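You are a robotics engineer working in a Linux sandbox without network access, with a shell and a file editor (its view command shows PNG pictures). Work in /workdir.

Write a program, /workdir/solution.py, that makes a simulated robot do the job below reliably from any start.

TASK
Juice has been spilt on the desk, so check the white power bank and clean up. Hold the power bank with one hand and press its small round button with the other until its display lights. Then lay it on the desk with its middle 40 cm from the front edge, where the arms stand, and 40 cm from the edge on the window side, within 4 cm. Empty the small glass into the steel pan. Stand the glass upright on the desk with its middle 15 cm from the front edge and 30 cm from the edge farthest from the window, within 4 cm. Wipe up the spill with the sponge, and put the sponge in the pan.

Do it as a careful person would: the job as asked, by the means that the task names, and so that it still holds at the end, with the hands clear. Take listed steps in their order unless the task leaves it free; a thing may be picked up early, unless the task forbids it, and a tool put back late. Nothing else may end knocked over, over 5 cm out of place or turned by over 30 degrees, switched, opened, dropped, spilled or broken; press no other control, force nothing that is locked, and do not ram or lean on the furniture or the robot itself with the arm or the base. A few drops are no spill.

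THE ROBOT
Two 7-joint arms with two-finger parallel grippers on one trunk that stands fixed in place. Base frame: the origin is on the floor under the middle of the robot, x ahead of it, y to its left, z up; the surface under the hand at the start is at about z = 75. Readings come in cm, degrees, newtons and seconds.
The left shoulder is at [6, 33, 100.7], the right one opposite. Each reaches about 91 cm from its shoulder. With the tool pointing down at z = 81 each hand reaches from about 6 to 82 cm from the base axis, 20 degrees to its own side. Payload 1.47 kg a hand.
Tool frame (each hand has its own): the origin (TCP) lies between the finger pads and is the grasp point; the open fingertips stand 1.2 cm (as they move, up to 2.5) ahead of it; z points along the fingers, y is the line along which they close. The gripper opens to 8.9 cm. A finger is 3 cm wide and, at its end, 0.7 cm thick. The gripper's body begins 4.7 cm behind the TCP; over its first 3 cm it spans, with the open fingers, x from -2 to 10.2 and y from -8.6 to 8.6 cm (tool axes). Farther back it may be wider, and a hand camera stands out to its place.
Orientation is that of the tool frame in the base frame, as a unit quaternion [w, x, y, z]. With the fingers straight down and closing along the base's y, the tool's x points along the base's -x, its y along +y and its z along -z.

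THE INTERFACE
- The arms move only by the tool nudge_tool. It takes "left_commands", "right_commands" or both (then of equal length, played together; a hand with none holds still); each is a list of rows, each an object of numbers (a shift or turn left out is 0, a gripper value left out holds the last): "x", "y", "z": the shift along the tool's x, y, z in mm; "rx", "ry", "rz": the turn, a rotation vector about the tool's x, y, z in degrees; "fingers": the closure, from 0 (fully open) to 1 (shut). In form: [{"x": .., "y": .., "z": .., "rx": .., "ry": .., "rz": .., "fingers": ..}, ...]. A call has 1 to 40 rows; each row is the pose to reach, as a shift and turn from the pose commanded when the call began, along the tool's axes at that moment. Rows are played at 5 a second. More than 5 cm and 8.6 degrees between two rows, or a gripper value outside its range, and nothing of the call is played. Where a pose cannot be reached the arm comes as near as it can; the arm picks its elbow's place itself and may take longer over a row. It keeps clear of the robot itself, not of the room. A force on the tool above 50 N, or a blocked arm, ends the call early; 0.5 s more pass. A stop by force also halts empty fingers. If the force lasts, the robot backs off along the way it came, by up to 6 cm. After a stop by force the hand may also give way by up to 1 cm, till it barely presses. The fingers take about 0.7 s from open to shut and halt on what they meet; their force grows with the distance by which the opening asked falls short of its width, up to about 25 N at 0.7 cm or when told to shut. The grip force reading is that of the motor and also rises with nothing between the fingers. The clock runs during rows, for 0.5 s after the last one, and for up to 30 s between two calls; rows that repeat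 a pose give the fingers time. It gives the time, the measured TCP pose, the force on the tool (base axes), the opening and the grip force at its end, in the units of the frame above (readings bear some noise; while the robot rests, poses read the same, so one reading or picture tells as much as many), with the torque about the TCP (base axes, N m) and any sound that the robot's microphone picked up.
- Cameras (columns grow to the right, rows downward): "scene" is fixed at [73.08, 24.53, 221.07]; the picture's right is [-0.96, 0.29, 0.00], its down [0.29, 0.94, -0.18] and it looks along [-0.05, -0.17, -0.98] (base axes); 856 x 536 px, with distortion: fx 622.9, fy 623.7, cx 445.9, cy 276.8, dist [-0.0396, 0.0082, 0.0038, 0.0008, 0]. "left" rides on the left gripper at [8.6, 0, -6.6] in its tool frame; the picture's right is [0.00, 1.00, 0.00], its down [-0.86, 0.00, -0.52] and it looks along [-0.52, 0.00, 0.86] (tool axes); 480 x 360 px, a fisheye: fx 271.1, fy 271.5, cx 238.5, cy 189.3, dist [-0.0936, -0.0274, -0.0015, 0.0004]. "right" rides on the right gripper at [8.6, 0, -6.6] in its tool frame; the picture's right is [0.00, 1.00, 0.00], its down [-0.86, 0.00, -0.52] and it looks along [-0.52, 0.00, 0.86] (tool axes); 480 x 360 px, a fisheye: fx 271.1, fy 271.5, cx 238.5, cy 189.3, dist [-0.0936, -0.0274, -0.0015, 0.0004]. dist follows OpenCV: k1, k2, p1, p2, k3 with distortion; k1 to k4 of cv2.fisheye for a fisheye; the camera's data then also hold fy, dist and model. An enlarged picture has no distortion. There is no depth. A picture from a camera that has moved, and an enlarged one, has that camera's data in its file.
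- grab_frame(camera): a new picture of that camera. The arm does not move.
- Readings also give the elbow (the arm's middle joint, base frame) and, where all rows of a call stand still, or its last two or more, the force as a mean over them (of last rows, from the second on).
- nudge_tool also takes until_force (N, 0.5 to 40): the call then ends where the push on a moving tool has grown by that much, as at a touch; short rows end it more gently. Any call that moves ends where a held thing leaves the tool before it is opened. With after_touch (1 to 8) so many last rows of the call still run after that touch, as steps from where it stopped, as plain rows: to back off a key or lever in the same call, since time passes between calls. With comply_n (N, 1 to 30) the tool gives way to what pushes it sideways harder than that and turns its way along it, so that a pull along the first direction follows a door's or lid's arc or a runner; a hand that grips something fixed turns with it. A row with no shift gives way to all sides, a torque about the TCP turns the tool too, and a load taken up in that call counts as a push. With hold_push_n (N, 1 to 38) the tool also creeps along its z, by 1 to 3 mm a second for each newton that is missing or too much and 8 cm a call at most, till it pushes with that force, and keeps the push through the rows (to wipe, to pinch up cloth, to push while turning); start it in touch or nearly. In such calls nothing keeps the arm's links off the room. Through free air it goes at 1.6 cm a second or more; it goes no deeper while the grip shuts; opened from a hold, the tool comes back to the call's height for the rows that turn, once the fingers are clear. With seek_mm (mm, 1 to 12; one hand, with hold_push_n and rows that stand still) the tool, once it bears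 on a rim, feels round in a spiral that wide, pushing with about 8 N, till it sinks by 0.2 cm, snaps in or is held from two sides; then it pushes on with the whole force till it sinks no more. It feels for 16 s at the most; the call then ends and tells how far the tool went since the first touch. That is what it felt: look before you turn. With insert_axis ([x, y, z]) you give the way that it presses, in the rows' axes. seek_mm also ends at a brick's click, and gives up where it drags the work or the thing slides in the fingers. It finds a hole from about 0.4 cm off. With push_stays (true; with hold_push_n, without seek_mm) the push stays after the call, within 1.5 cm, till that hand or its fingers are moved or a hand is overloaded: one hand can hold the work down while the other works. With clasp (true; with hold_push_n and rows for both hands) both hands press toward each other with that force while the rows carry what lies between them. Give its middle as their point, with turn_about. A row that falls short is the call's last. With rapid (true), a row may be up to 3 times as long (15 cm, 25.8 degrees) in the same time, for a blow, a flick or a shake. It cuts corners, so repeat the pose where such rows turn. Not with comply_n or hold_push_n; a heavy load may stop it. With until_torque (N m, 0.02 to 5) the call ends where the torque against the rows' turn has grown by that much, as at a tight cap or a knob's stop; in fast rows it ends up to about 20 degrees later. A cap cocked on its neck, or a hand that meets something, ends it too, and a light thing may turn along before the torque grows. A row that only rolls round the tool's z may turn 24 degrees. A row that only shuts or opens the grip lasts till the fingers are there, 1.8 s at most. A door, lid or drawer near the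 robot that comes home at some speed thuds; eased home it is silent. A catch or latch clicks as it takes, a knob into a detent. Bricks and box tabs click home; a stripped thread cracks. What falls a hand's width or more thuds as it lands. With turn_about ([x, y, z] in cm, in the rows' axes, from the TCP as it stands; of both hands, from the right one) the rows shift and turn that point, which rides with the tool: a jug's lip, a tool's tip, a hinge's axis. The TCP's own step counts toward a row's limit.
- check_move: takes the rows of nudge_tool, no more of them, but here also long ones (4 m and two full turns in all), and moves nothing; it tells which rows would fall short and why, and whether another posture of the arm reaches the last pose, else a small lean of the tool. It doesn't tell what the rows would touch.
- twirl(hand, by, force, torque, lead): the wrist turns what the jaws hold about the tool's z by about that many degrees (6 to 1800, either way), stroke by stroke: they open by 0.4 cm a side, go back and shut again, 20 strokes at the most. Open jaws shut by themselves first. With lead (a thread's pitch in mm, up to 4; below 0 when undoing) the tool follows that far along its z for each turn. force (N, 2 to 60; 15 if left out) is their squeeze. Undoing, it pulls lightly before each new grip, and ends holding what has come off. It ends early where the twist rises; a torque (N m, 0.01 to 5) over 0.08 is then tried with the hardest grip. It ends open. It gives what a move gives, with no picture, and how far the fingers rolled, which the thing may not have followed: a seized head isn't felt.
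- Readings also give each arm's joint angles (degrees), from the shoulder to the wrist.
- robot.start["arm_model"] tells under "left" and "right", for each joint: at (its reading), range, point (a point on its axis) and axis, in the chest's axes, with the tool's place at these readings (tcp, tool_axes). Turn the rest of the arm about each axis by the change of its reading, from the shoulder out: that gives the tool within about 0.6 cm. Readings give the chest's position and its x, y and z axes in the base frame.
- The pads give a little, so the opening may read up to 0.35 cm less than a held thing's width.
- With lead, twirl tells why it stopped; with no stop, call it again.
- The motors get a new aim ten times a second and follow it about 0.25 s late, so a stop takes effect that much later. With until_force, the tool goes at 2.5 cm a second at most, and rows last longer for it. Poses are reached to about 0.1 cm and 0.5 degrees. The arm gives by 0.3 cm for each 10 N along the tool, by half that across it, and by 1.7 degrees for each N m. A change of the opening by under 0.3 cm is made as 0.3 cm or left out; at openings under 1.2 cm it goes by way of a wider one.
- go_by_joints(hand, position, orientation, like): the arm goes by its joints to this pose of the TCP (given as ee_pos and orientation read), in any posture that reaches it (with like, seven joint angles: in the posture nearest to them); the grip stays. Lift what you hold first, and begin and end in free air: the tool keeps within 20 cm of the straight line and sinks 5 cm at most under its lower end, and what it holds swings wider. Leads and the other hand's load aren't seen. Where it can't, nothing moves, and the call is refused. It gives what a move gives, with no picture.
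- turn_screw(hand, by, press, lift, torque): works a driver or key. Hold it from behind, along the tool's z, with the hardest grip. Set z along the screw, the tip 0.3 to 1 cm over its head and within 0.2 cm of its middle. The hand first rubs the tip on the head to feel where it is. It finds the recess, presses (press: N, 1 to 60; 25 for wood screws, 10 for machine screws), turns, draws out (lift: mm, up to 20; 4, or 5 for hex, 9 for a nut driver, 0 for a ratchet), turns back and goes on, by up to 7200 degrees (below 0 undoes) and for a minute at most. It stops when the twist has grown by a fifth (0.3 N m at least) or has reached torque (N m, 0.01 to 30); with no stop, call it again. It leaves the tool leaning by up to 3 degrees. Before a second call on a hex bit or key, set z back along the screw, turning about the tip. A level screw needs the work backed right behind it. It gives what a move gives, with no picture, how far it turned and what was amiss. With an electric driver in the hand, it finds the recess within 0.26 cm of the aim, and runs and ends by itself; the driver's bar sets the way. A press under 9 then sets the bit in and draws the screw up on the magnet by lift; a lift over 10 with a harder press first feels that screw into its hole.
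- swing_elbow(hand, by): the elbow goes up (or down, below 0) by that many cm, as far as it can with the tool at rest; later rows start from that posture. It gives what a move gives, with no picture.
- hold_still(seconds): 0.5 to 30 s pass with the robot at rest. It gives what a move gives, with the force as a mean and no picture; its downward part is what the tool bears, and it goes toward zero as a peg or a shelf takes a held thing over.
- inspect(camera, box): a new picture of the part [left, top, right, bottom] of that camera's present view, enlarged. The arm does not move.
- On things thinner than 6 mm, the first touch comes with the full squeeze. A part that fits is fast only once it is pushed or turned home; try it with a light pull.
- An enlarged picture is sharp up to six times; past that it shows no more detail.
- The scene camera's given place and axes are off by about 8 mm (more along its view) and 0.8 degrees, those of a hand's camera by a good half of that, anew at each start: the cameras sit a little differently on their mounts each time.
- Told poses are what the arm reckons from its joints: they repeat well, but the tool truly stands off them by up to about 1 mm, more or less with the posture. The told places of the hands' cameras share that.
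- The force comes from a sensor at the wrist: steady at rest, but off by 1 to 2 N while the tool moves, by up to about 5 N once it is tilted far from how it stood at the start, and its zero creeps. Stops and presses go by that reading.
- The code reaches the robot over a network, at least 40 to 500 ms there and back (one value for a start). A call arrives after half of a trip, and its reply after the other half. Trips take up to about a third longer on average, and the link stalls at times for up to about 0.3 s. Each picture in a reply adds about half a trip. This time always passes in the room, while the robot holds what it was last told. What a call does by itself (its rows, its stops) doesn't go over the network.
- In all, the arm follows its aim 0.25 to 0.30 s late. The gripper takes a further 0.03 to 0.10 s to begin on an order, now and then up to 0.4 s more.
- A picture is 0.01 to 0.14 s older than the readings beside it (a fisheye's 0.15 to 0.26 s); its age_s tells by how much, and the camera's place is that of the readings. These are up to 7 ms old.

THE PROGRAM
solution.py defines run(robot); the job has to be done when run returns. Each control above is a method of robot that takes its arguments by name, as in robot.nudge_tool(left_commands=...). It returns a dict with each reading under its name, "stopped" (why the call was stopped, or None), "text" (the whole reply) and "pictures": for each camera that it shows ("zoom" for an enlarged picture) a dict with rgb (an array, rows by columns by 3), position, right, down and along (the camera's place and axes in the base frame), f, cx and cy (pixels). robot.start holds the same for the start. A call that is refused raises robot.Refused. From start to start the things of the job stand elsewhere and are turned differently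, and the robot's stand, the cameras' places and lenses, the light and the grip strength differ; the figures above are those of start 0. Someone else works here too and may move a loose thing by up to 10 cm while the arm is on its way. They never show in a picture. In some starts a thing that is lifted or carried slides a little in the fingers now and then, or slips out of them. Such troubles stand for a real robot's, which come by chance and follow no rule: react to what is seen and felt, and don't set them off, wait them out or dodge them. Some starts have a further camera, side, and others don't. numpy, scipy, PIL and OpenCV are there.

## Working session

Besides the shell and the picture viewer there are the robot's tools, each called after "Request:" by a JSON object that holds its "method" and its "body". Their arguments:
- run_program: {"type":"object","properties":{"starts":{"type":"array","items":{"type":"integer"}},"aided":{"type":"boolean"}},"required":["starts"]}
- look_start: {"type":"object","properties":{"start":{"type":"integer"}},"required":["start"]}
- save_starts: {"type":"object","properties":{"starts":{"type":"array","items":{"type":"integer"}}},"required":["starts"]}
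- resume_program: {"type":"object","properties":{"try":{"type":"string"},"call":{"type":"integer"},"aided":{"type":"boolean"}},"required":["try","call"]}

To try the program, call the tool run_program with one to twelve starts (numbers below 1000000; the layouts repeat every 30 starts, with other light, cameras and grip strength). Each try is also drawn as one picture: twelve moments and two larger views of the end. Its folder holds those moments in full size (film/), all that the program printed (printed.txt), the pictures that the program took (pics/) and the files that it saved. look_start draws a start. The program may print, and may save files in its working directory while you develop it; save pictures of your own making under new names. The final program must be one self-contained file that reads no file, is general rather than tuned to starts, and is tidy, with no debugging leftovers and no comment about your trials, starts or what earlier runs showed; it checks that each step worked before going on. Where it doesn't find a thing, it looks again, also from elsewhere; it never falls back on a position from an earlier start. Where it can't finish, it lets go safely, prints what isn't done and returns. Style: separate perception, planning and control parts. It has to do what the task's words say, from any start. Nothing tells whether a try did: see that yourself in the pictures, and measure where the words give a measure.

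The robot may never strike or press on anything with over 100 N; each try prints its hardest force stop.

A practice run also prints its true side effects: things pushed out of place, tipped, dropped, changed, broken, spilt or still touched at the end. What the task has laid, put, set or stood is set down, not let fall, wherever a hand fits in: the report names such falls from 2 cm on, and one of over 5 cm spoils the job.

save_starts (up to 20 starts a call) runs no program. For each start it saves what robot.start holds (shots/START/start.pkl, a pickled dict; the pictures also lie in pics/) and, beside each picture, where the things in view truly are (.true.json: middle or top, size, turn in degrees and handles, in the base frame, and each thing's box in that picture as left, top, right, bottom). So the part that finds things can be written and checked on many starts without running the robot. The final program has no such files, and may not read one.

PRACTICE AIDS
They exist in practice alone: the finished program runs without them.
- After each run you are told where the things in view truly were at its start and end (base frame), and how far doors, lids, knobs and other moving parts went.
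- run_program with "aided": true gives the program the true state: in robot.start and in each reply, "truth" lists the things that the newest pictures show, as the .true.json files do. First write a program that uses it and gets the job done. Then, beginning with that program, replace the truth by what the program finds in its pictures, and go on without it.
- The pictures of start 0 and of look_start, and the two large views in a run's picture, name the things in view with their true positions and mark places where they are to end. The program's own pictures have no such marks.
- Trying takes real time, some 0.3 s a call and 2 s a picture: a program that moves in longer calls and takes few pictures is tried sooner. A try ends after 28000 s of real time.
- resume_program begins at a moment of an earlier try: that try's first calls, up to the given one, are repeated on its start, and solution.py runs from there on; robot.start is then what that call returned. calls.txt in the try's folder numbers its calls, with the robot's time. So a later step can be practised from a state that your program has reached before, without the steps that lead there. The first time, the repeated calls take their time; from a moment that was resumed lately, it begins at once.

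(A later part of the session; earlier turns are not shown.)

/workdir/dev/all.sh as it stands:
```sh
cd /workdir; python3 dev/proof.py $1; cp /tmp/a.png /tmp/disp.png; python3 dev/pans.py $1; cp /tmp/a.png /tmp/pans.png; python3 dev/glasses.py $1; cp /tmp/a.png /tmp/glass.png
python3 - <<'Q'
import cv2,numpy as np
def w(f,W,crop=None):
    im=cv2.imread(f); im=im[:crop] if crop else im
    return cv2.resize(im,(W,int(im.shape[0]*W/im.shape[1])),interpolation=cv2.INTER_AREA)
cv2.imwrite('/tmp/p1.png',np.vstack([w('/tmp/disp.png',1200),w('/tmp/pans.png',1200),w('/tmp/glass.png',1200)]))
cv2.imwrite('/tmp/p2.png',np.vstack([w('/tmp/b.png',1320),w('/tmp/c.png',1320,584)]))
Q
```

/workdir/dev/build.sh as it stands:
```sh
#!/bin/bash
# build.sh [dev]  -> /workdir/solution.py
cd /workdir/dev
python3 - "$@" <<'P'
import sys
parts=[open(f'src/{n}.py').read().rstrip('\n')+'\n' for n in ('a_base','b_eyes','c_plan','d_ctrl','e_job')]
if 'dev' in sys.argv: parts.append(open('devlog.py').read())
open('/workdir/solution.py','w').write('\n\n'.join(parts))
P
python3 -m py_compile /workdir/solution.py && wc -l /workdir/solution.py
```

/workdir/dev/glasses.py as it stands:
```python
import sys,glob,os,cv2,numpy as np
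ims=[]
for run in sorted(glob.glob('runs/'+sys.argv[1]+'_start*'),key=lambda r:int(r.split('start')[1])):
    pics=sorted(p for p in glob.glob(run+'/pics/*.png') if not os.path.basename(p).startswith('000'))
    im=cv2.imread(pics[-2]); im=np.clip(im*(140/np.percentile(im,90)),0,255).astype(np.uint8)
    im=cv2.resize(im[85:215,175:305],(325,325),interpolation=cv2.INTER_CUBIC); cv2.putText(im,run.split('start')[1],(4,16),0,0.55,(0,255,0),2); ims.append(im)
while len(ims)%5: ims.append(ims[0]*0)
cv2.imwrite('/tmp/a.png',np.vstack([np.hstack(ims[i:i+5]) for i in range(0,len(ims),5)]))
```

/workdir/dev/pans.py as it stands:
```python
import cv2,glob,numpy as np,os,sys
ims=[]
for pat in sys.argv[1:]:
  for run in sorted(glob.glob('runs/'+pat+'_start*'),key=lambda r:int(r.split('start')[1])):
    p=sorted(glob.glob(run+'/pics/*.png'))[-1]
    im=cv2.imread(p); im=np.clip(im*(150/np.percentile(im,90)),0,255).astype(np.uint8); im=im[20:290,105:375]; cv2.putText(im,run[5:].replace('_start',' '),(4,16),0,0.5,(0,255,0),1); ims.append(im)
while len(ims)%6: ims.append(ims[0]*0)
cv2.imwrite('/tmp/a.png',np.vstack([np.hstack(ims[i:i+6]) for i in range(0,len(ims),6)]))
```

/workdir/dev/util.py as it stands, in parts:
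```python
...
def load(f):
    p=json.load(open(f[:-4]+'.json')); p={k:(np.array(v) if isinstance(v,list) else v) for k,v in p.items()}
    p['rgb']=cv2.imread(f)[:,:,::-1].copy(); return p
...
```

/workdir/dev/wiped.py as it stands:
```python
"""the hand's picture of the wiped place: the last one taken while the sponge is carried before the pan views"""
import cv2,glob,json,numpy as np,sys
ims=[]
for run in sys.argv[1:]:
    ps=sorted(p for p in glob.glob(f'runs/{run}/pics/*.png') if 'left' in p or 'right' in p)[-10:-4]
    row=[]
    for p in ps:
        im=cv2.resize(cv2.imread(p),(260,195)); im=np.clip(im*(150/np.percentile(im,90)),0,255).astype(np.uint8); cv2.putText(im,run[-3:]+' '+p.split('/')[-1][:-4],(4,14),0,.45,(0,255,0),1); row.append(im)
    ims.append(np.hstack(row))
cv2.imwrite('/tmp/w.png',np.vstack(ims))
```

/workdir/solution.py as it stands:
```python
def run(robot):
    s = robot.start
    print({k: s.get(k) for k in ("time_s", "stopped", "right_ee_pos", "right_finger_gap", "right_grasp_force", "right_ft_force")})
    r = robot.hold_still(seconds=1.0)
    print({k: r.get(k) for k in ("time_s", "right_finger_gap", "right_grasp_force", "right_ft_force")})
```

View /tmp/w.png

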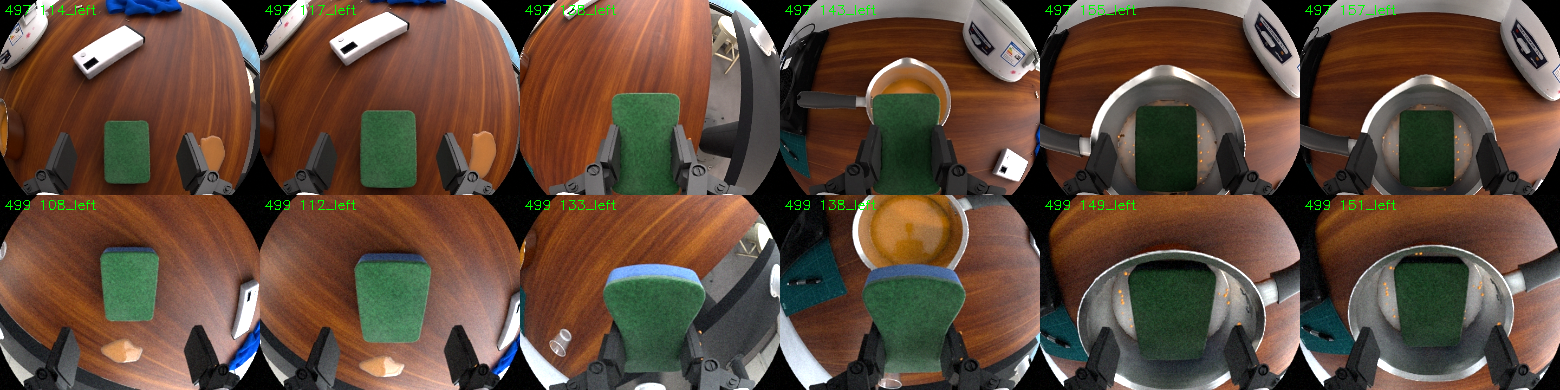

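Request:
{"method": "resume_program", "body": {"try": "041_start491", "call": 41}}

```text
start 491: the program ran to its end; ended at 79 s after 1 calls; force stops 0; side effects: sponge was laid on the spill, not wiped over it; picture: runs/042_start491/film.png
truly, at the start (base frame, cm): power bank middle [42.7, -31.7, 76.2], turned 68.0 degrees; repair desk top [77.2, 0.0, 75.0], turned -90.0 degrees; small glass middle [43.7, 21.1, 78.6], turned -69.0 degrees; milk pan middle [64.7, 6.6, 79.9], turned 91.0 degrees; sponge middle [45.5, 6.8, 76.6]; spare pan top [64.5, -0.9, 75.5], turned 91.0 degrees
truly, at the end (base frame, cm): power bank middle [74.4, -20.3, 76.2], turned -120.0 degrees; power bank button middle [78.4, -16.1, 77.5], slid to -0.0 (shut 0.0, open 0.1); repair desk top [77.2, 0.0, 75.0], turned -90.0 degrees; small glass middle [43.7, 21.1, 78.6], turned -69.0 degrees; milk pan middle [64.7, 6.6, 79.9], turned 91.0 degrees; sponge middle [45.5, 6.8, 76.6]; spare pan top [64.5, -0.9, 75.5], turned 91.0 degrees; tiny screw middle [74.9, -34.0, 75.2], turned -15.0 degrees; tiny screw middle [85.2, -36.5, 75.2], turned -80.0 degrees; lid latch middle [96.3, -20.9, 92.2], turned to -0.0 degrees (shut 0.0, open 60.0); microfibre cloth middle [74.6, -48.0, 77.2], its own corners [[77.6, -39.2, 75.3], [85.8, -56.0, 75.7], [71.6, -56.1, 75.9], [68.8, -40.0, 75.3]], 38% lying open; steel nut socket middle [95.6, -40.0, 75.6], turned -70.0 degrees; cook lever middle [104.8, -8.4, 82.8], slid to -0.0 (shut 0.0, open 1.2); rice cooker middle [109.9, -20.8, 84.3], turned -86.0 degrees; rice cooker lid middle [109.5, -20.0, 94.7], turned to -0.0 degrees (shut 0.0, open 93.0)
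truly, parts that move: lid latch turns from 0 (shut) to 60 (open) degrees: -0 at the start, -0 to -0 on the way, -0 at the end; cook lever slides from 0 (shut) to 12 (open) mm: -0 at the start, -0 to -0 on the way, -0 at the end; rice cooker lid turns from 0 (shut) to 93 (open) degrees: -0 at the start, -0 to -0 on the way, -0 at the end; power bank button slides from 0 (shut) to 1 (open) mm: -0 at the start, -0 to -0 on the way, -0 at the end
{'time_s': 76.9, 'stopped': None, 'right_ee_pos': [73.22, -22.08, 81.72], 'right_finger_gap': 6.6, 'right_grasp_force': 0.1, 'right_ft_force': [0.0, 0.4, -0.9]}
{'time_s': 78.7, 'right_finger_gap': 0.0, 'right_grasp_force': 23.0, 'right_ft_force': [-0.1, 0.4, 0.2]}
```

```bash
cd /workdir/dev; ./build.sh; md5sum ../solution.py solution_final_candidate4.py
```

```text
1779 /workdir/solution.py
b27558ce9645decb0ec793de92183297  ../solution.py
b27558ce9645decb0ec793de92183297  solution_final_candidate4.py
```

Request:
{"method": "run_program", "body": {"starts": [500,501,502,503,504,505,506,507,508,509]}}

```text
start 500: the program ran to its end; ended at 255 s after 141 calls; force stops 0; side effects: none; picture: runs/043_start500/film.png
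truly, at the start (base frame, cm): power bank middle [63.6, -15.2, 76.2], turned -28.0 degrees; power bank button middle [59.3, -11.3, 77.5], slid to -0.0 (shut 0.0, open 0.1); repair desk top [77.2, -5.0, 75.0], turned -90.0 degrees; small glass middle [38.8, 33.6, 78.6], turned -171.0 degrees; milk pan middle [65.4, 7.2, 79.9], turned 7.0 degrees; sponge middle [40.2, -0.2, 76.6]; spare pan top [57.9, 6.6, 75.5], turned 7.0 degrees
truly, at the end (base frame, cm): power bank middle [74.3, -25.5, 76.2], turned -135.0 degrees; power bank button middle [79.3, -22.5, 77.5], slid to -0.0 (shut 0.0, open 0.1); repair desk top [77.2, -5.0, 75.0], turned -90.0 degrees; small glass middle [49.7, 24.6, 78.6], turned 114.0 degrees; milk pan middle [65.4, 7.2, 79.9], turned 7.0 degrees; sponge middle [57.7, 6.4, 77.1]; spare pan top [57.9, 6.6, 75.5], turned 7.0 degrees
truly, parts that move: power bank button slides from 0 (shut) to 1 (open) mm: -0 at the start, -0 to 0.2 on the way, -0 at the end; lid latch turns from 0 (shut) to 60 (open) degrees: -0 at the start, -0 to -0 on the way, -0 at the end; cook lever slides from 0 (shut) to 12 (open) mm: -0 at the start, -0 to -0 on the way, -0 at the end; rice cooker lid turns from 0 (shut) to 93 (open) degrees: -0 at the start, -0 to -0 on the way, -0 at the end; pen button slides from 0 (shut) to 5 (open) mm: -0 at the start, -0 to -0 on the way, -0 at the end
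The job is done.

start 501: the program ran to its end; ended at 316 s after 158 calls; force stops 0; side effects: none; picture: runs/043_start501/film.png
truly, at the start (base frame, cm): power bank middle [51.4, -31.1, 76.2], turned -66.0 degrees; repair desk top [77.2, -5.0, 75.0], turned -90.0 degrees; small glass middle [53.4, 47.7, 78.6], turned -68.0 degrees; milk pan middle [83.5, 6.1, 79.9], turned -173.0 degrees; sponge middle [61.6, 12.6, 76.6]; spare pan top [91.0, 6.6, 75.5], turned -173.0 degrees
truly, at the end (base frame, cm): power bank middle [74.5, -24.8, 76.2], turned -136.0 degrees; power bank button middle [79.5, -21.9, 77.5], slid to -0.0 (shut 0.0, open 0.1); repair desk top [77.2, -5.0, 75.0], turned -90.0 degrees; small glass middle [49.3, 24.8, 78.6], turned -80.0 degrees; milk pan middle [83.4, 6.0, 79.9], turned -174.0 degrees; sponge middle [90.2, 6.6, 77.1]; spare pan top [90.9, 6.4, 75.5], turned -174.0 degrees
truly, parts that move: power bank button slides from 0 (shut) to 1 (open) mm: -0 at the start, -0 to 0.4 on the way, -0 at the end; lid latch turns from 0 (shut) to 60 (open) degrees: -0 at the start, -0 to -0 on the way, -0 at the end; cook lever slides from 0 (shut) to 12 (open) mm: -0 at the start, -0 to -0 on the way, -0 at the end; rice cooker lid turns from 0 (shut) to 93 (open) degrees: -0 at the start, -0 to -0 on the way, -0 at the end; pen button slides from 0 (shut) to 5 (open) mm: -0 at the start, -0 to -0 on the way, -0 at the end
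Setback: the right hand was stopped: stopped in row 5 (right hand): the held thing left the tool; the commanded pose is now the measured one.
The job is done.

start 502: the program ran to its end; ended at 295 s after 135 calls; force stops 0; side effects: none; picture: runs/043_start502/film.png
truly, at the start (base frame, cm): power bank middle [41.0, -25.1, 76.2], turned -69.0 degrees; repair desk top [77.2, 0.0, 75.0], turned -90.0 degrees; small glass middle [49.3, 27.0, 78.6], turned 59.0 degrees; milk pan middle [67.1, 8.0, 79.9], turned -99.0 degrees; sponge middle [38.0, -8.3, 76.6]; spare pan top [68.6, 15.4, 75.5], turned -99.0 degrees
truly, at the end (base frame, cm): power bank middle [74.1, -19.8, 76.2], turned -120.0 degrees; power bank button middle [78.1, -15.7, 77.5], slid to -0.0 (shut 0.0, open 0.1); repair desk top [77.2, 0.0, 75.0], turned -90.0 degrees; small glass middle [49.8, 29.9, 78.6], turned 75.0 degrees; milk pan middle [67.1, 8.0, 79.9], turned -99.0 degrees; sponge middle [68.6, 15.3, 77.1]; spare pan top [68.6, 15.4, 75.5], turned -99.0 degrees
truly, parts that move: power bank button slides from 0 (shut) to 1 (open) mm: -0 at the start, -0 to 0.4 on the way, -0 at the end; lid latch turns from 0 (shut) to 60 (open) degrees: -0 at the start, -0 to -0 on the way, -0 at the end; cook lever slides from 0 (shut) to 12 (open) mm: -0 at the start, -0 to -0 on the way, -0 at the end; rice cooker lid turns from 0 (shut) to 93 (open) degrees: -0 at the start, -0 to -0 on the way, -0 at the end; pen button slides from 0 (shut) to 5 (open) mm: -0 at the start, -0 to -0 on the way, -0 at the end
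The job is done.

start 503: the program ran to its end; ended at 271 s after 141 calls; force stops 0; side effects: none; picture: runs/043_start503/film.png
truly, at the start (base frame, cm): power bank middle [65.3, -24.4, 76.2], turned 144.0 degrees; repair desk top [77.2, 0.0, 75.0], turned -90.0 degrees; small glass middle [57.9, 33.0, 78.6], turned 108.0 degrees; milk pan middle [84.0, 5.9, 79.9], turned -96.0 degrees; sponge middle [64.1, 1.1, 76.6]; spare pan top [85.1, 13.3, 75.5], turned -96.0 degrees
truly, at the end (base frame, cm): power bank middle [73.9, -20.4, 76.2], turned -165.0 degrees; power bank button middle [79.7, -20.2, 77.5], slid to -0.0 (shut 0.0, open 0.1); repair desk top [77.2, 0.0, 75.0], turned -90.0 degrees; small glass middle [49.7, 29.7, 78.6], turned 123.0 degrees; milk pan middle [84.0, 5.9, 79.9], turned -96.0 degrees; sponge middle [85.3, 13.3, 77.1]; spare pan top [85.1, 13.3, 75.5], turned -96.0 degrees
truly, parts that move: lid latch turns from 0 (shut) to 60 (open) degrees: -0 at the start, -0 to -0 on the way, -0 at the end; power bank button slides from 0 (shut) to 1 (open) mm: -0 at the start, -0 to 0.1 on the way, -0 at the end; rice cooker lid turns from 0 (shut) to 93 (open) degrees: -0 at the start, -0 to -0 on the way, -0 at the end; cook lever slides from 0 (shut) to 12 (open) mm: -0 at the start, -0 to -0 on the way, -0 at the end; pen button slides from 0 (shut) to 5 (open) mm: -0 at the start, -0 to -0 on the way, -0 at the end
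The job is done.

start 504: the program ran to its end; ended at 260 s after 139 calls; force stops 0; side effects: none; picture: runs/043_start504/film.png
truly, at the start (base frame, cm): power bank middle [47.7, -33.8, 76.2], turned 6.0 degrees; repair desk top [77.2, 0.0, 75.0], turned -90.0 degrees; small glass middle [38.7, 29.8, 78.6], turned -128.0 degrees; milk pan middle [86.2, 10.6, 79.9], turned -71.0 degrees; sponge middle [62.9, 15.1, 76.6]; spare pan top [84.1, 17.8, 75.5], turned -71.0 degrees
truly, at the end (base frame, cm): power bank middle [74.6, -20.5, 76.2], turned -119.0 degrees; power bank button middle [78.6, -16.2, 77.5], slid to -0.0 (shut 0.0, open 0.1); repair desk top [77.2, 0.0, 75.0], turned -90.0 degrees; small glass middle [49.8, 29.8, 78.6], turned 172.0 degrees; milk pan middle [86.2, 10.6, 79.9], turned -71.0 degrees; sponge middle [84.2, 17.7, 77.1]; spare pan top [84.1, 17.8, 75.5], turned -71.0 degrees
truly, parts that move: power bank button slides from 0 (shut) to 1 (open) mm: -0 at the start, -0 to 0.3 on the way, -0 at the end; lid latch turns from 0 (shut) to 60 (open) degrees: -0 at the start, -0 to -0 on the way, -0 at the end; cook lever slides from 0 (shut) to 12 (open) mm: -0 at the start, -0 to -0 on the way, -0 at the end; rice cooker lid turns from 0 (shut) to 93 (open) degrees: -0 at the start, -0 to -0 on the way, -0 at the end; pen button slides from 0 (shut) to 5 (open) mm: -0 at the start, -0 to -0 on the way, -0 at the end
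The job is done.

start 505: the program ran to its end; ended at 316 s after 153 calls; force stops 0; side effects: none; picture: runs/043_start505/film.png
truly, at the start (base frame, cm): power bank middle [42.3, -24.0, 76.2], turned -18.0 degrees; repair desk top [77.2, 0.0, 75.0], turned -90.0 degrees; small glass middle [55.7, 14.9, 78.6], turned -99.0 degrees; milk pan middle [87.5, 20.6, 79.9], turned 5.0 degrees; sponge middle [64.4, 4.2, 76.6]; spare pan top [80.0, 20.3, 75.5], turned 5.0 degrees
truly, at the end (base frame, cm): power bank middle [74.3, -20.9, 76.2], turned -60.0 degrees; power bank button middle [72.7, -15.3, 77.5], slid to -0.0 (shut 0.0, open 0.1); repair desk top [77.2, 0.0, 75.0], turned -90.0 degrees; small glass middle [49.9, 29.9, 78.6], turned -80.0 degrees; milk pan middle [87.5, 20.6, 79.9], turned 5.0 degrees; sponge middle [79.9, 20.3, 77.1]; spare pan top [80.0, 20.3, 75.5], turned 5.0 degrees
truly, parts that move: power bank button slides from 0 (shut) to 1 (open) mm: -0 at the start, -0 to 0.5 on the way, -0 at the end; lid latch turns from 0 (shut) to 60 (open) degrees: -0 at the start, -0 to -0 on the way, -0 at the end; rice cooker lid turns from 0 (shut) to 93 (open) degrees: -0 at the start, -0 to -0 on the way, -0 at the end; cook lever slides from 0 (shut) to 12 (open) mm: -0 at the start, -0 to -0 on the way, -0 at the end; pen button slides from 0 (shut) to 5 (open) mm: -0 at the start, -0 to -0 on the way, -0 at the end
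Setback: the right hand was stopped: stopped in row 5 (right hand): the held thing left the tool; the commanded pose is now the measured one.
The job is done.

start 506: the program ran to its end; ended at 281 s after 137 calls; force stops 0; side effects: none; picture: runs/043_start506/film.png
truly, at the start (base frame, cm): power bank middle [69.8, -27.4, 76.2], turned -117.0 degrees; power bank button middle [73.6, -22.9, 77.5], slid to -0.0 (shut 0.0, open 0.1); repair desk top [82.2, -5.0, 75.0], turned -90.0 degrees; small glass middle [53.4, 51.2, 78.6], turned 157.0 degrees; milk pan middle [80.7, 4.8, 79.9], turned -113.0 degrees; sponge middle [44.9, 3.7, 76.6]; spare pan top [83.9, 11.6, 75.5], turned -113.0 degrees
truly, at the end (base frame, cm): power bank middle [79.5, -25.3, 76.2], turned -149.0 degrees; power bank button middle [85.0, -23.6, 77.5], slid to -0.0 (shut 0.0, open 0.1); repair desk top [82.2, -5.0, 75.0], turned -90.0 degrees; small glass middle [54.6, 25.3, 78.6], turned 127.0 degrees; milk pan middle [80.7, 4.8, 79.9], turned -113.0 degrees; sponge middle [84.0, 11.7, 77.1]; spare pan top [83.9, 11.6, 75.5], turned -113.0 degrees
truly, parts that move: power bank button slides from 0 (shut) to 1 (open) mm: -0 at the start, -0 to -0 on the way, -0 at the end; lid latch turns from 0 (shut) to 60 (open) degrees: -0 at the start, -0 to -0 on the way, -0 at the end; cook lever slides from 0 (shut) to 12 (open) mm: -0 at the start, -0 to -0 on the way, -0 at the end; rice cooker lid turns from 0 (shut) to 93 (open) degrees: -0 at the start, -0 to -0 on the way, -0 at the end; pen button slides from 0 (shut) to 5 (open) mm: -0 at the start, -0 to -0 on the way, -0 at the end
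The job is done.

start 507: the program ran to its end; ended at 379 s after 160 calls; force stops 0; side effects: none; picture: runs/043_start507/film.png
truly, at the start (base frame, cm): power bank middle [72.4, -25.7, 76.2], turned -8.0 degrees; repair desk top [82.2, 0.0, 75.0], turned -90.0 degrees; small glass middle [62.4, 52.8, 78.6], turned 90.0 degrees; milk pan middle [77.7, 0.4, 79.9], turned -168.0 degrees; sponge middle [48.8, 18.5, 76.6]; spare pan top [85.1, 1.6, 75.5], turned -168.0 degrees
truly, at the end (base frame, cm): power bank middle [79.5, -20.4, 76.2], turned -135.0 degrees; power bank button middle [84.5, -17.5, 77.5], slid to -0.0 (shut 0.0, open 0.1); repair desk top [82.2, 0.0, 75.0], turned -90.0 degrees; small glass middle [54.5, 29.8, 78.6], turned -37.0 degrees; milk pan middle [77.7, 0.4, 79.9], turned -168.0 degrees; sponge middle [84.8, 1.9, 77.1]; spare pan top [85.1, 1.6, 75.5], turned -168.0 degrees
truly, parts that move: lid latch turns from 0 (shut) to 60 (open) degrees: -0 at the start, -0 to -0 on the way, -0 at the end; power bank button slides from 0 (shut) to 1 (open) mm: -0 at the start, -0 to 0.6 on the way, -0 at the end; cook lever slides from 0 (shut) to 12 (open) mm: -0 at the start, -0 to -0 on the way, -0 at the end; rice cooker lid turns from 0 (shut) to 93 (open) degrees: -0 at the start, -0 to -0 on the way, -0 at the end; pen button slides from 0 (shut) to 5 (open) mm: -0 at the start, -0 to -0 on the way, -0 at the end
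The job is done.

start 508: the program ran to its end; ended at 278 s after 141 calls; force stops 0; side effects: none; picture: runs/043_start508/film.png
truly, at the start (base frame, cm): power bank middle [62.0, -1.4, 76.2], turned 116.0 degrees; power bank button middle [63.2, -7.0, 77.5], slid to -0.0 (shut 0.0, open 0.1); repair desk top [77.2, 0.0, 75.0], turned -90.0 degrees; small glass middle [50.6, 47.0, 78.6], turned 101.0 degrees; milk pan middle [69.9, 19.7, 79.9], turned -172.0 degrees; sponge middle [39.3, 29.6, 76.6]; spare pan top [77.4, 20.5, 75.5], turned -172.0 degrees
truly, at the end (base frame, cm): power bank middle [74.5, -20.1, 76.2], turned -135.0 degrees; power bank button middle [79.5, -17.1, 77.5], slid to -0.0 (shut 0.0, open 0.1); repair desk top [77.2, 0.0, 75.0], turned -90.0 degrees; small glass middle [49.5, 30.0, 78.6], turned 41.0 degrees; milk pan middle [69.9, 19.7, 79.9], turned -172.0 degrees; sponge middle [77.5, 20.5, 77.1]; spare pan top [77.4, 20.5, 75.5], turned -172.0 degrees
truly, parts that move: power bank button slides from 0 (shut) to 1 (open) mm: -0 at the start, -0 to 0.3 on the way, -0 at the end; lid latch turns from 0 (shut) to 60 (open) degrees: -0 at the start, -0 to -0 on the way, -0 at the end; cook lever slides from 0 (shut) to 12 (open) mm: -0 at the start, -0 to -0 on the way, -0 at the end; rice cooker lid turns from 0 (shut) to 93 (open) degrees: -0 at the start, -0 to -0 on the way, -0 at the end; pen button slides from 0 (shut) to 5 (open) mm: -0 at the start, -0 to -0 on the way, -0 at the end
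The job is done.

start 509: the program ran to its end; ended at 272 s after 140 calls; force stops 0; side effects: none; picture: runs/043_start509/film.png
truly, at the start (base frame, cm): power bank middle [36.5, -21.9, 76.2], turned -44.0 degrees; repair desk top [72.2, 0.0, 75.0], turned -90.0 degrees; small glass middle [51.6, 24.8, 78.6], turned -101.0 degrees; milk pan middle [75.3, 11.0, 79.9], turned 179.0 degrees; sponge middle [40.2, 16.6, 76.6]; spare pan top [82.8, 10.6, 75.5], turned 179.0 degrees
truly, at the end (base frame, cm): power bank middle [69.5, -20.7, 76.2], turned -105.0 degrees; power bank button middle [72.3, -15.6, 77.5], slid to -0.0 (shut 0.0, open 0.1); repair desk top [72.2, 0.0, 75.0], turned -90.0 degrees; small glass middle [44.5, 29.5, 78.6], turned -73.0 degrees; milk pan middle [75.3, 11.0, 79.9], turned 179.0 degrees; sponge middle [82.6, 10.6, 77.1]; spare pan top [82.8, 10.6, 75.5], turned 179.0 degrees
truly, parts that move: power bank button slides from 0 (shut) to 1 (open) mm: -0 at the start, -0 to 0.3 on the way, -0 at the end; lid latch turns from 0 (shut) to 60 (open) degrees: -0 at the start, -0 to -0 on the way, -0 at the end; cook lever slides from 0 (shut) to 12 (open) mm: -0 at the start, -0 to -0 on the way, -0 at the end; rice cooker lid turns from 0 (shut) to 93 (open) degrees: -0 at the start, -0 to -0 on the way, -0 at the end; pen button slides from 0 (shut) to 5 (open) mm: -0 at the start, -0 to -0 on the way, -0 at the end
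The job is done.
```

```bash
cd /workdir; bash dev/all.sh 043; cat runs/043_start506/calls.txt | sed -n 20,44p | tr '\n' ';'; ls runs/043_start506/film
```

```text
20 34.7 s nudge_tool;21 36.6 s nudge_tool;22 37.0 s check_move;23 40.5 s nudge_tool;24 42.0 s nudge_tool;25 43.8 s nudge_tool;26 45.8 s go_by_joints;27 47.7 s go_by_joints;28 47.9 s grab_frame;29 50.0 s nudge_tool;30 56.4 s nudge_tool;31 58.6 s hold_still;32 60.1 s nudge_tool;33 60.4 s grab_frame;34 61.6 s nudge_tool;35 63.8 s go_by_joints;36 65.8 s go_by_joints;37 67.9 s nudge_tool;38 68.2 s check_move;39 71.8 s nudge_tool;40 74.5 s nudge_tool;41 80.9 s nudge_tool;42 83.7 s nudge_tool;43 86.2 s nudge_tool;44 88.5 s go_by_joints;00_0s.png
01_21s.png
02_40s.png
03_62s.png
04_81s.png
05_99s.png
06_113s.png
07_141s.png
08_169s.png
09_202s.png
10_243s.png
11_281s.png
```

View /tmp/p1.png

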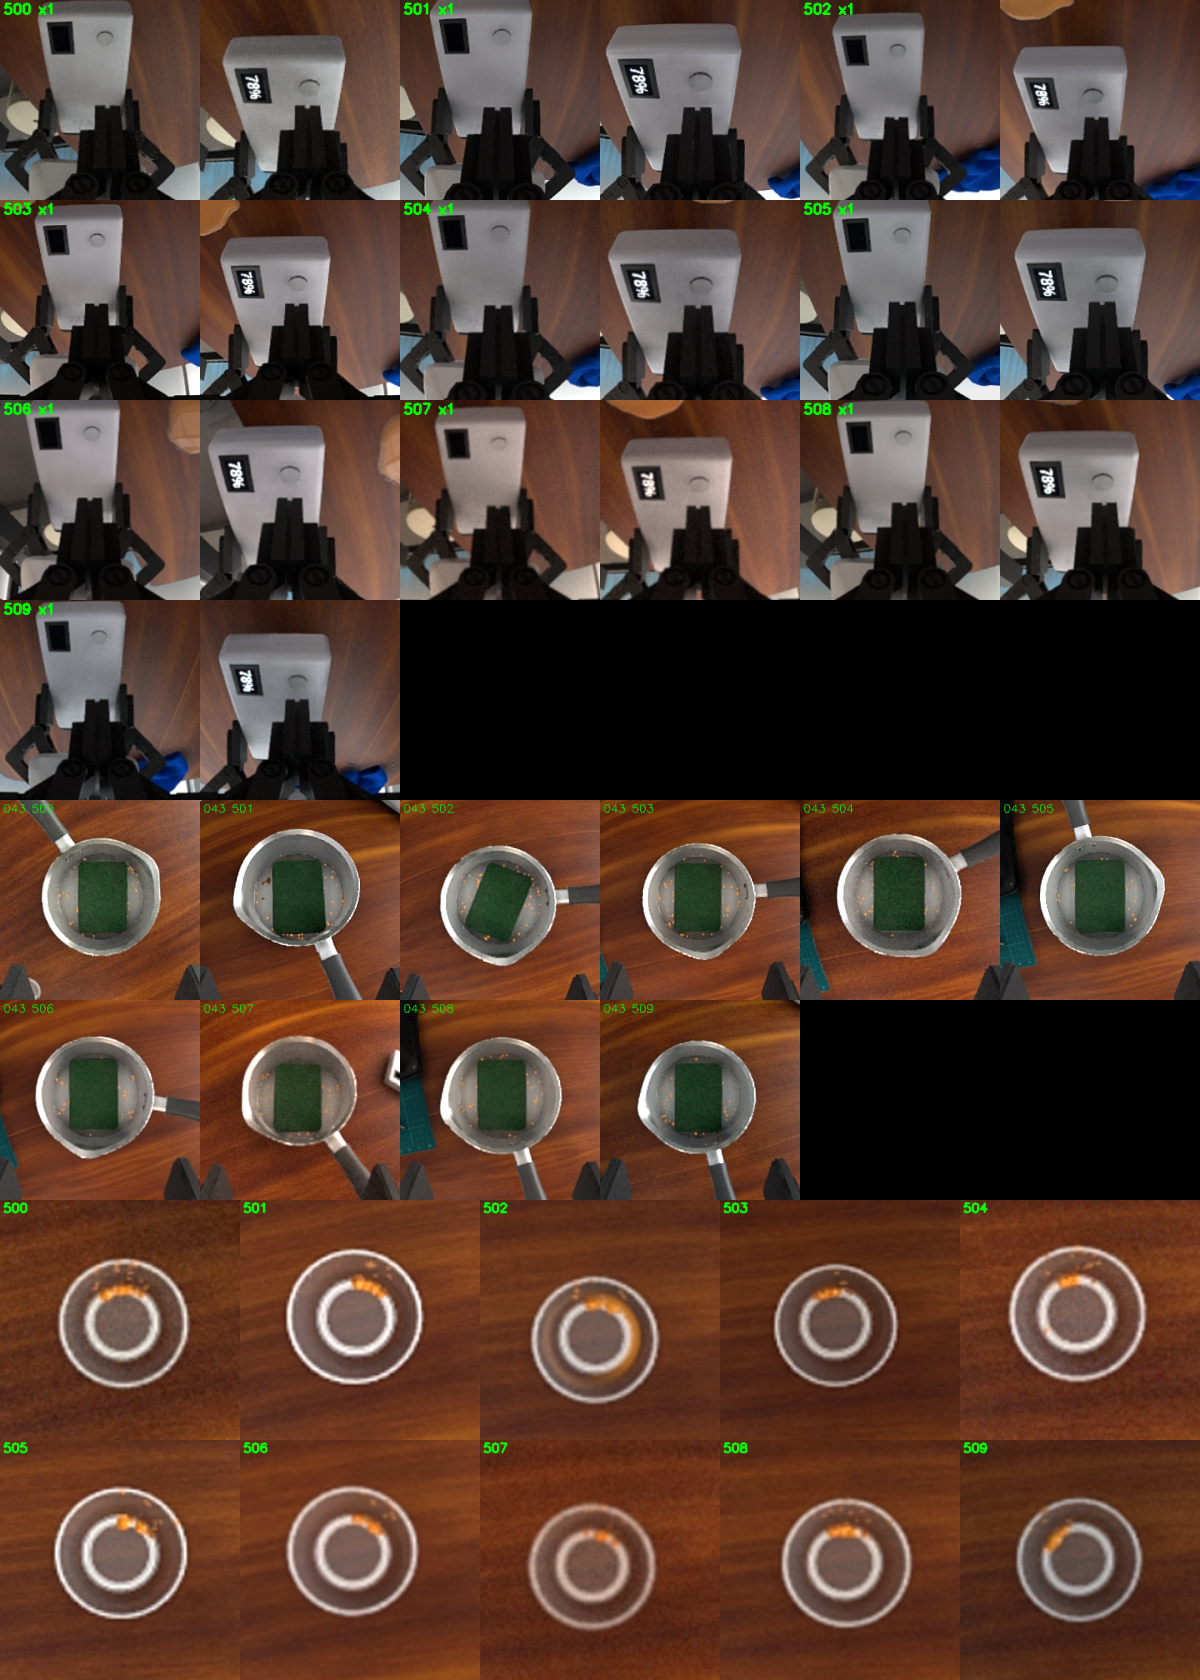

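View /tmp/p2.png

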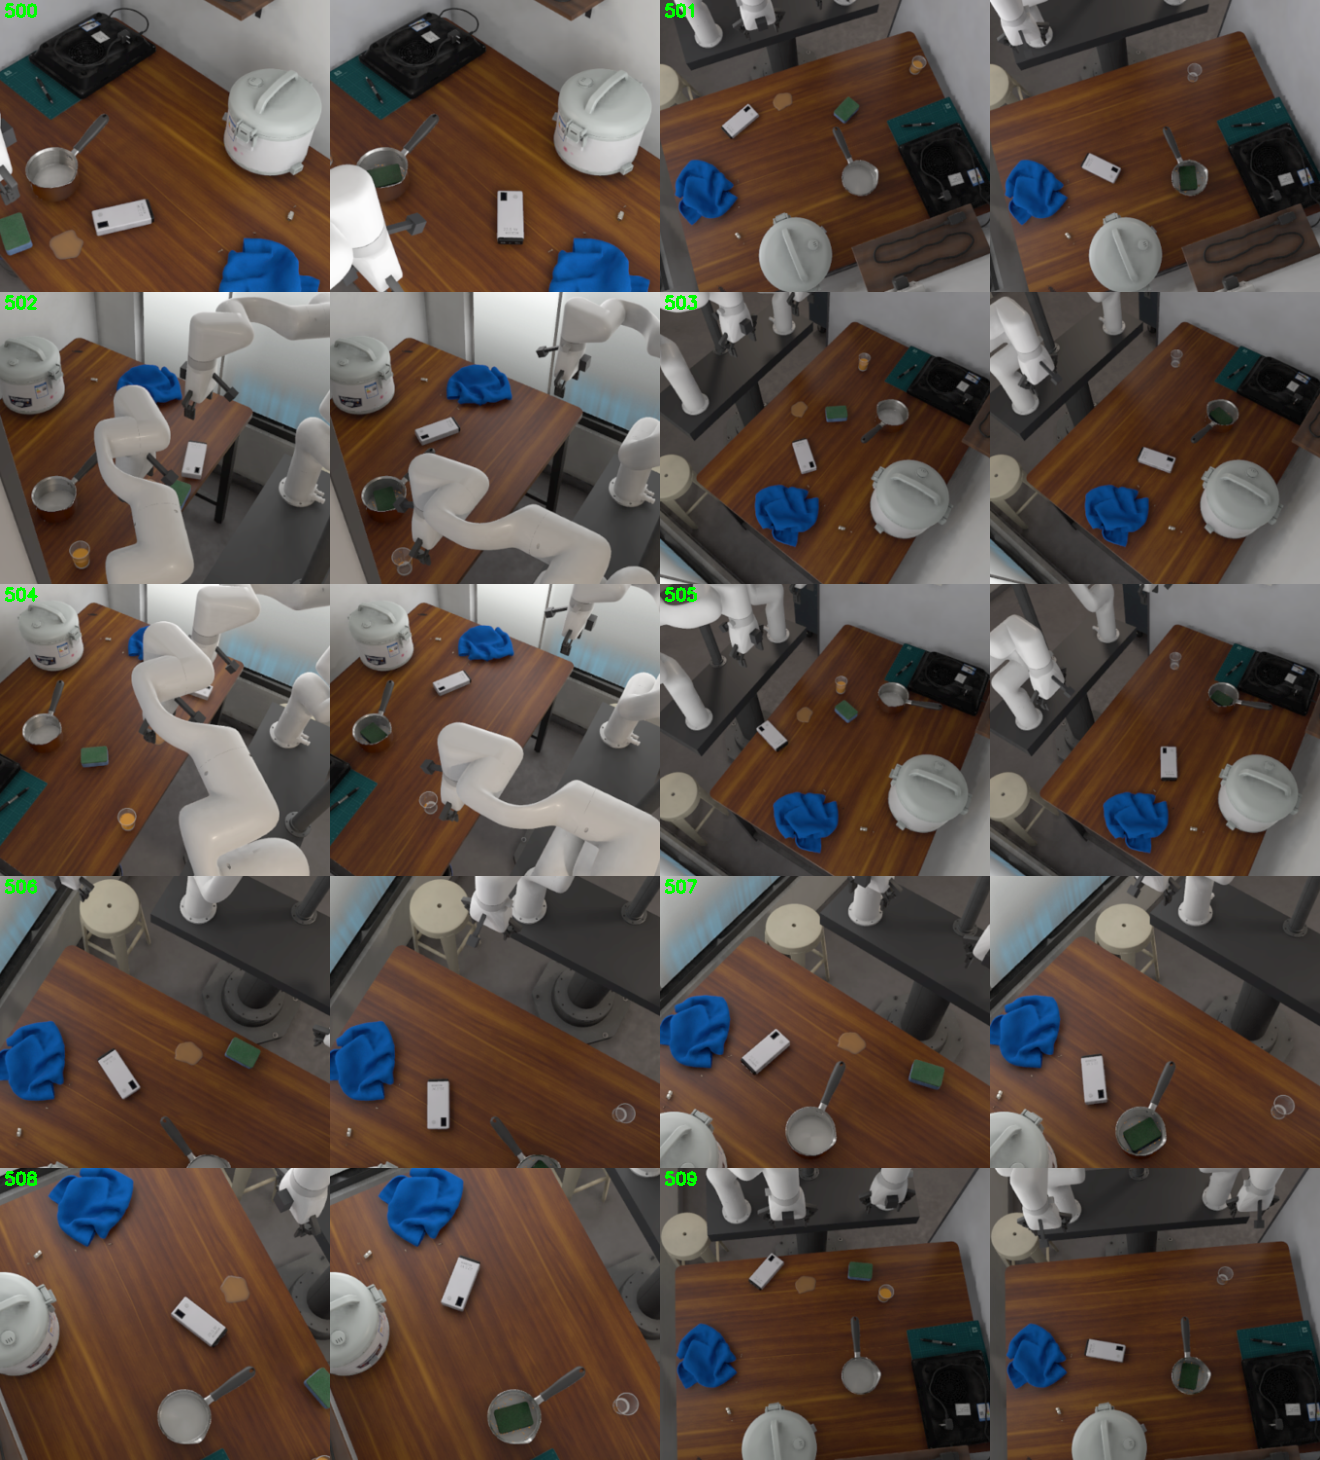

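```bash
cd /workdir; python3 dev/wiped.py 043_start500 043_start502 043_start504; cat dev/glasses.py; ls runs/043_start502/pics/*.png | sed 's/.*\///' | tr '\n' ' '
```

```text
import sys,glob,os,cv2,numpy as np
ims=[]
for run in sorted(glob.glob('runs/'+sys.argv[1]+'_start*'),key=lambda r:int(r.split('start')[1])):
    pics=sorted(p for p in glob.glob(run+'/pics/*.png') if not os.path.basename(p).startswith('000'))
    im=cv2.imread(pics[-2]); im=np.clip(im*(140/np.percentile(im,90)),0,255).astype(np.uint8)
    im=cv2.resize(im[85:215,175:305],(325,325),interpolation=cv2.INTER_CUBIC); cv2.putText(im,run.split('start')[1],(4,16),0,0.55,(0,255,0),2); ims.append(im)
while len(ims)%5: ims.append(ims[0]*0)
cv2.imwrite('/tmp/a.png',np.vstack([np.hstack(ims[i:i+5]) for i in range(0,len(ims),5)]))
000_left.png 000_right.png 000_scene.png 000_side.png 001_left.png 002_right.png 006_left.png 011_right.png 015_right.png 017_right.png 021_right.png 034_left.png 040_left.png 056_right.png 060_left.png 063_left.png 067_left.png 070_left.png 081_left.png 098_left.png 100_left.png 104_right.png 107_left.png 110_left.png 113_left.png 134_left.png 139_left.png 150_left.png 152_left.png 156_left.png 159_right.png 163_left.png 165_left.png 
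```

View /tmp/w.png

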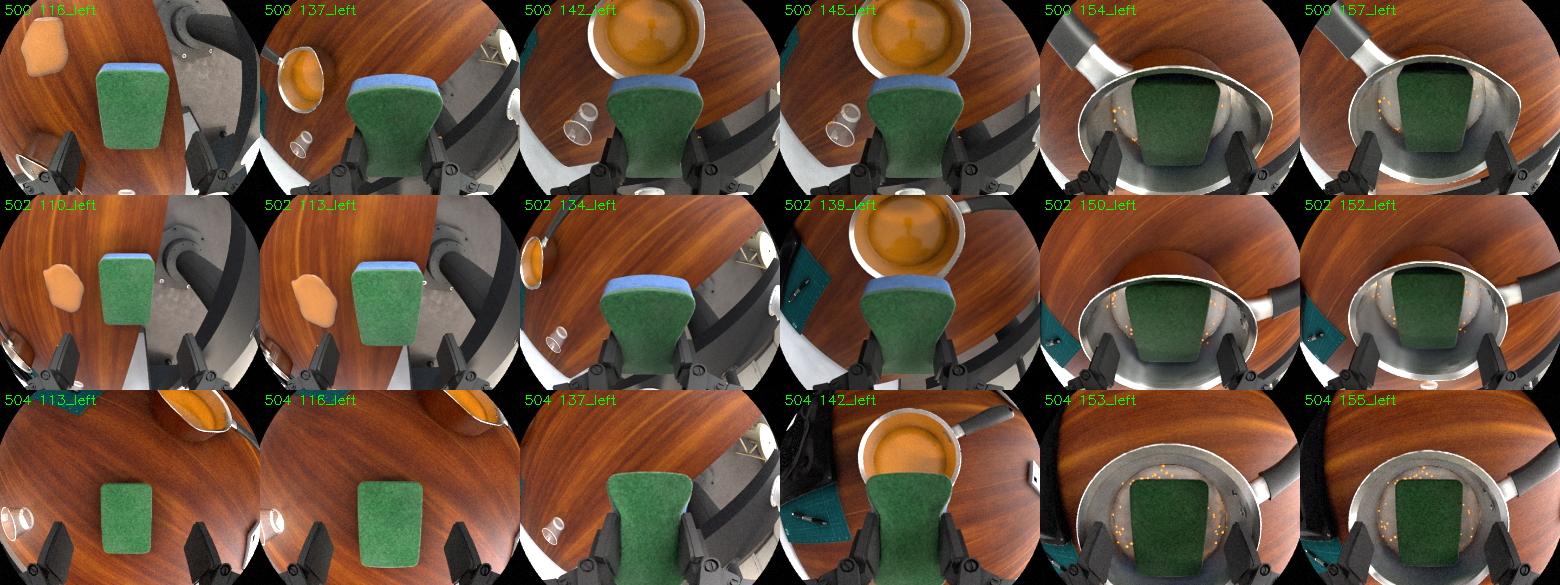

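```bash
cd /workdir; python3 - <<'E'
import cv2,json,numpy as np
R='runs/043_start502/pics/'
g=np.array([49.8,29.9,77.5]); ims=[]
for n in ('001_left','006_left','063_left','067_left','098_left','100_left','134_left','163_left'):
    c=json.load(open(R+n+'.json')); im=cv2.imread(R+n+'.png')
    A=np.array([c['right'],c['down'],c['along']]); p=A@(g-np.array(c['position']))
    uv=cv2.fisheye.projectPoints(p[None,None].astype(float),np.zeros(3),np.zeros(3),np.array([[c['f'],0,c['cx']],[0,c['fy'],c['cy']],[0,0,1.]]),np.array(c['dist'],float))[0].ravel()
    r=int(max(20,271*7/np.linalg.norm(p)))
    crop=cv2.getRectSubPix(im,(2*r,2*r),tuple(map(float,uv)))
    crop=cv2.resize(crop,(360,360),interpolation=cv2.INTER_CUBIC); crop=np.clip(crop*(150/np.percentile(crop,90)),0,255).astype(np.uint8)
    cv2.putText(crop,n,(4,16),0,.55,(0,255,0),1); ims.append(crop)
cv2.imwrite('/tmp/g.png',np.vstack([np.hstack(ims[:4]),np.hstack(ims[4:])]))
E
```

```text
(no output)
```

View /tmp/g.png

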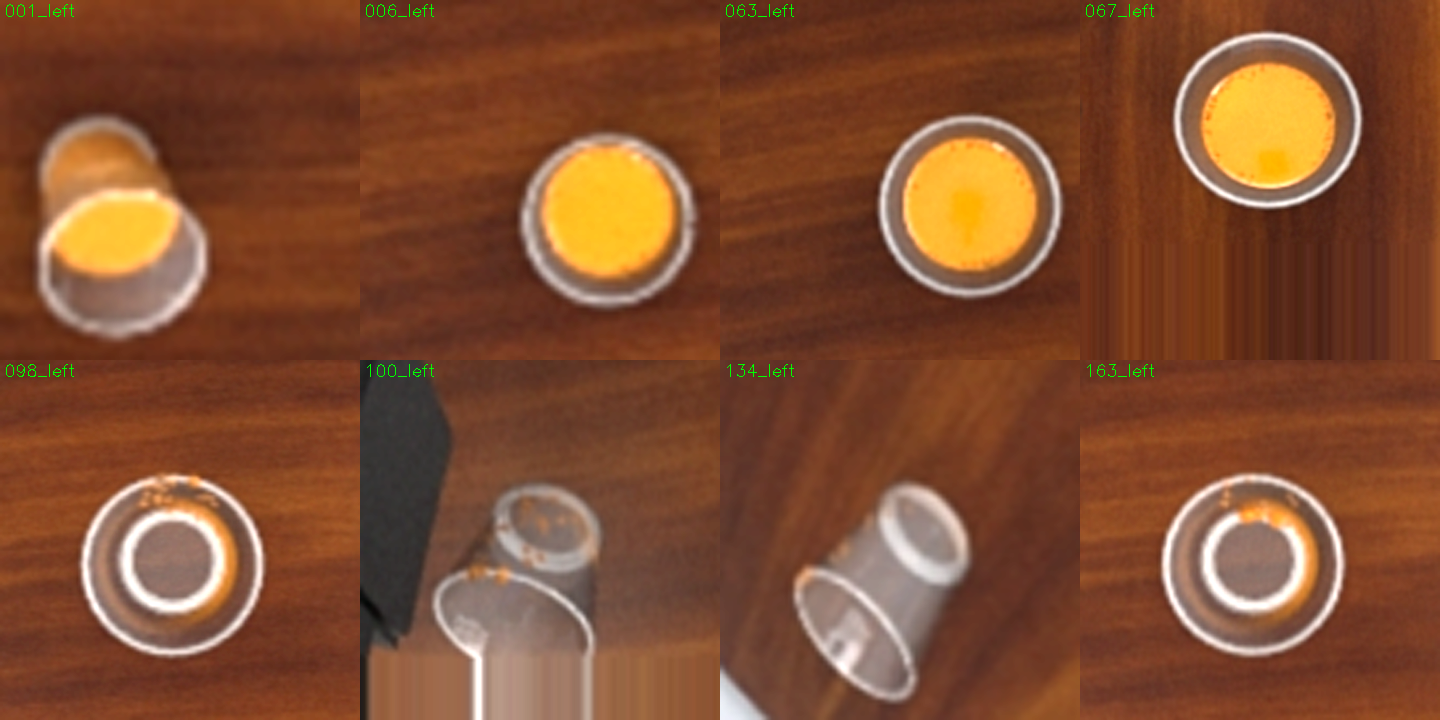

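```bash
cd /workdir; md5sum solution.py runs/04[013]_start*/solution.py | cut -d' ' -f1 | sort | uniq -c; grep -H Setback runs/04[013]_start*/printed.txt | cut -c10-110; for s in 040_start480 040_start484 041_start498 043_start501 043_start505; do echo $s $(ls runs/$s/pics/*.png | sed 's/.*\///; s/.png//' | grep -v ^000 | sed 's/[0-9]*_//' | cut -c1 | tr -d '\n'); done; grep -nE "^import|^from|open\(" solution.py
```

```text
     31 b27558ce9645decb0ec793de92183297
start480/printed.txt:Setback: the right hand was stopped: stopped in row 7 (right hand): the held thi
start484/printed.txt:Setback: the right hand was stopped: stopped in row 3 (right hand): the held thi
start491/printed.txt:Setback: the bank is not in the right hand.
start494/printed.txt:Setback: found no way to reach the pan.
start498/printed.txt:Setback: the right hand was stopped: stopped in row 5 (right hand): the held thi
start501/printed.txt:Setback: the right hand was stopped: stopped in row 5 (right hand): the held thi
start505/printed.txt:Setback: the right hand was stopped: stopped in row 5 (right hand): the held thi
040_start480 lrlrrrrrrrrrrllrlllllllrlllllllllrll
040_start484 lrlrrrrllrrrrrlllllllrllllllllrll
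041_start498 lrlrrrrrrrrrrllrlllllllrllllllllrll
043_start501 lrlrrrrrrrllrlllllllrllllllllrll
043_start505 lrlrrrrllrrrrrlllllllrllllllllrll
7:from collections import namedtuple
8:from copy import copy
9:from itertools import islice, product
11:import cv2
12:import numpy as np
13:from scipy.ndimage import distance_transform_edt
14:from scipy.sparse.csgraph import dijkstra
15:from scipy.spatial.transform import Rotation
```

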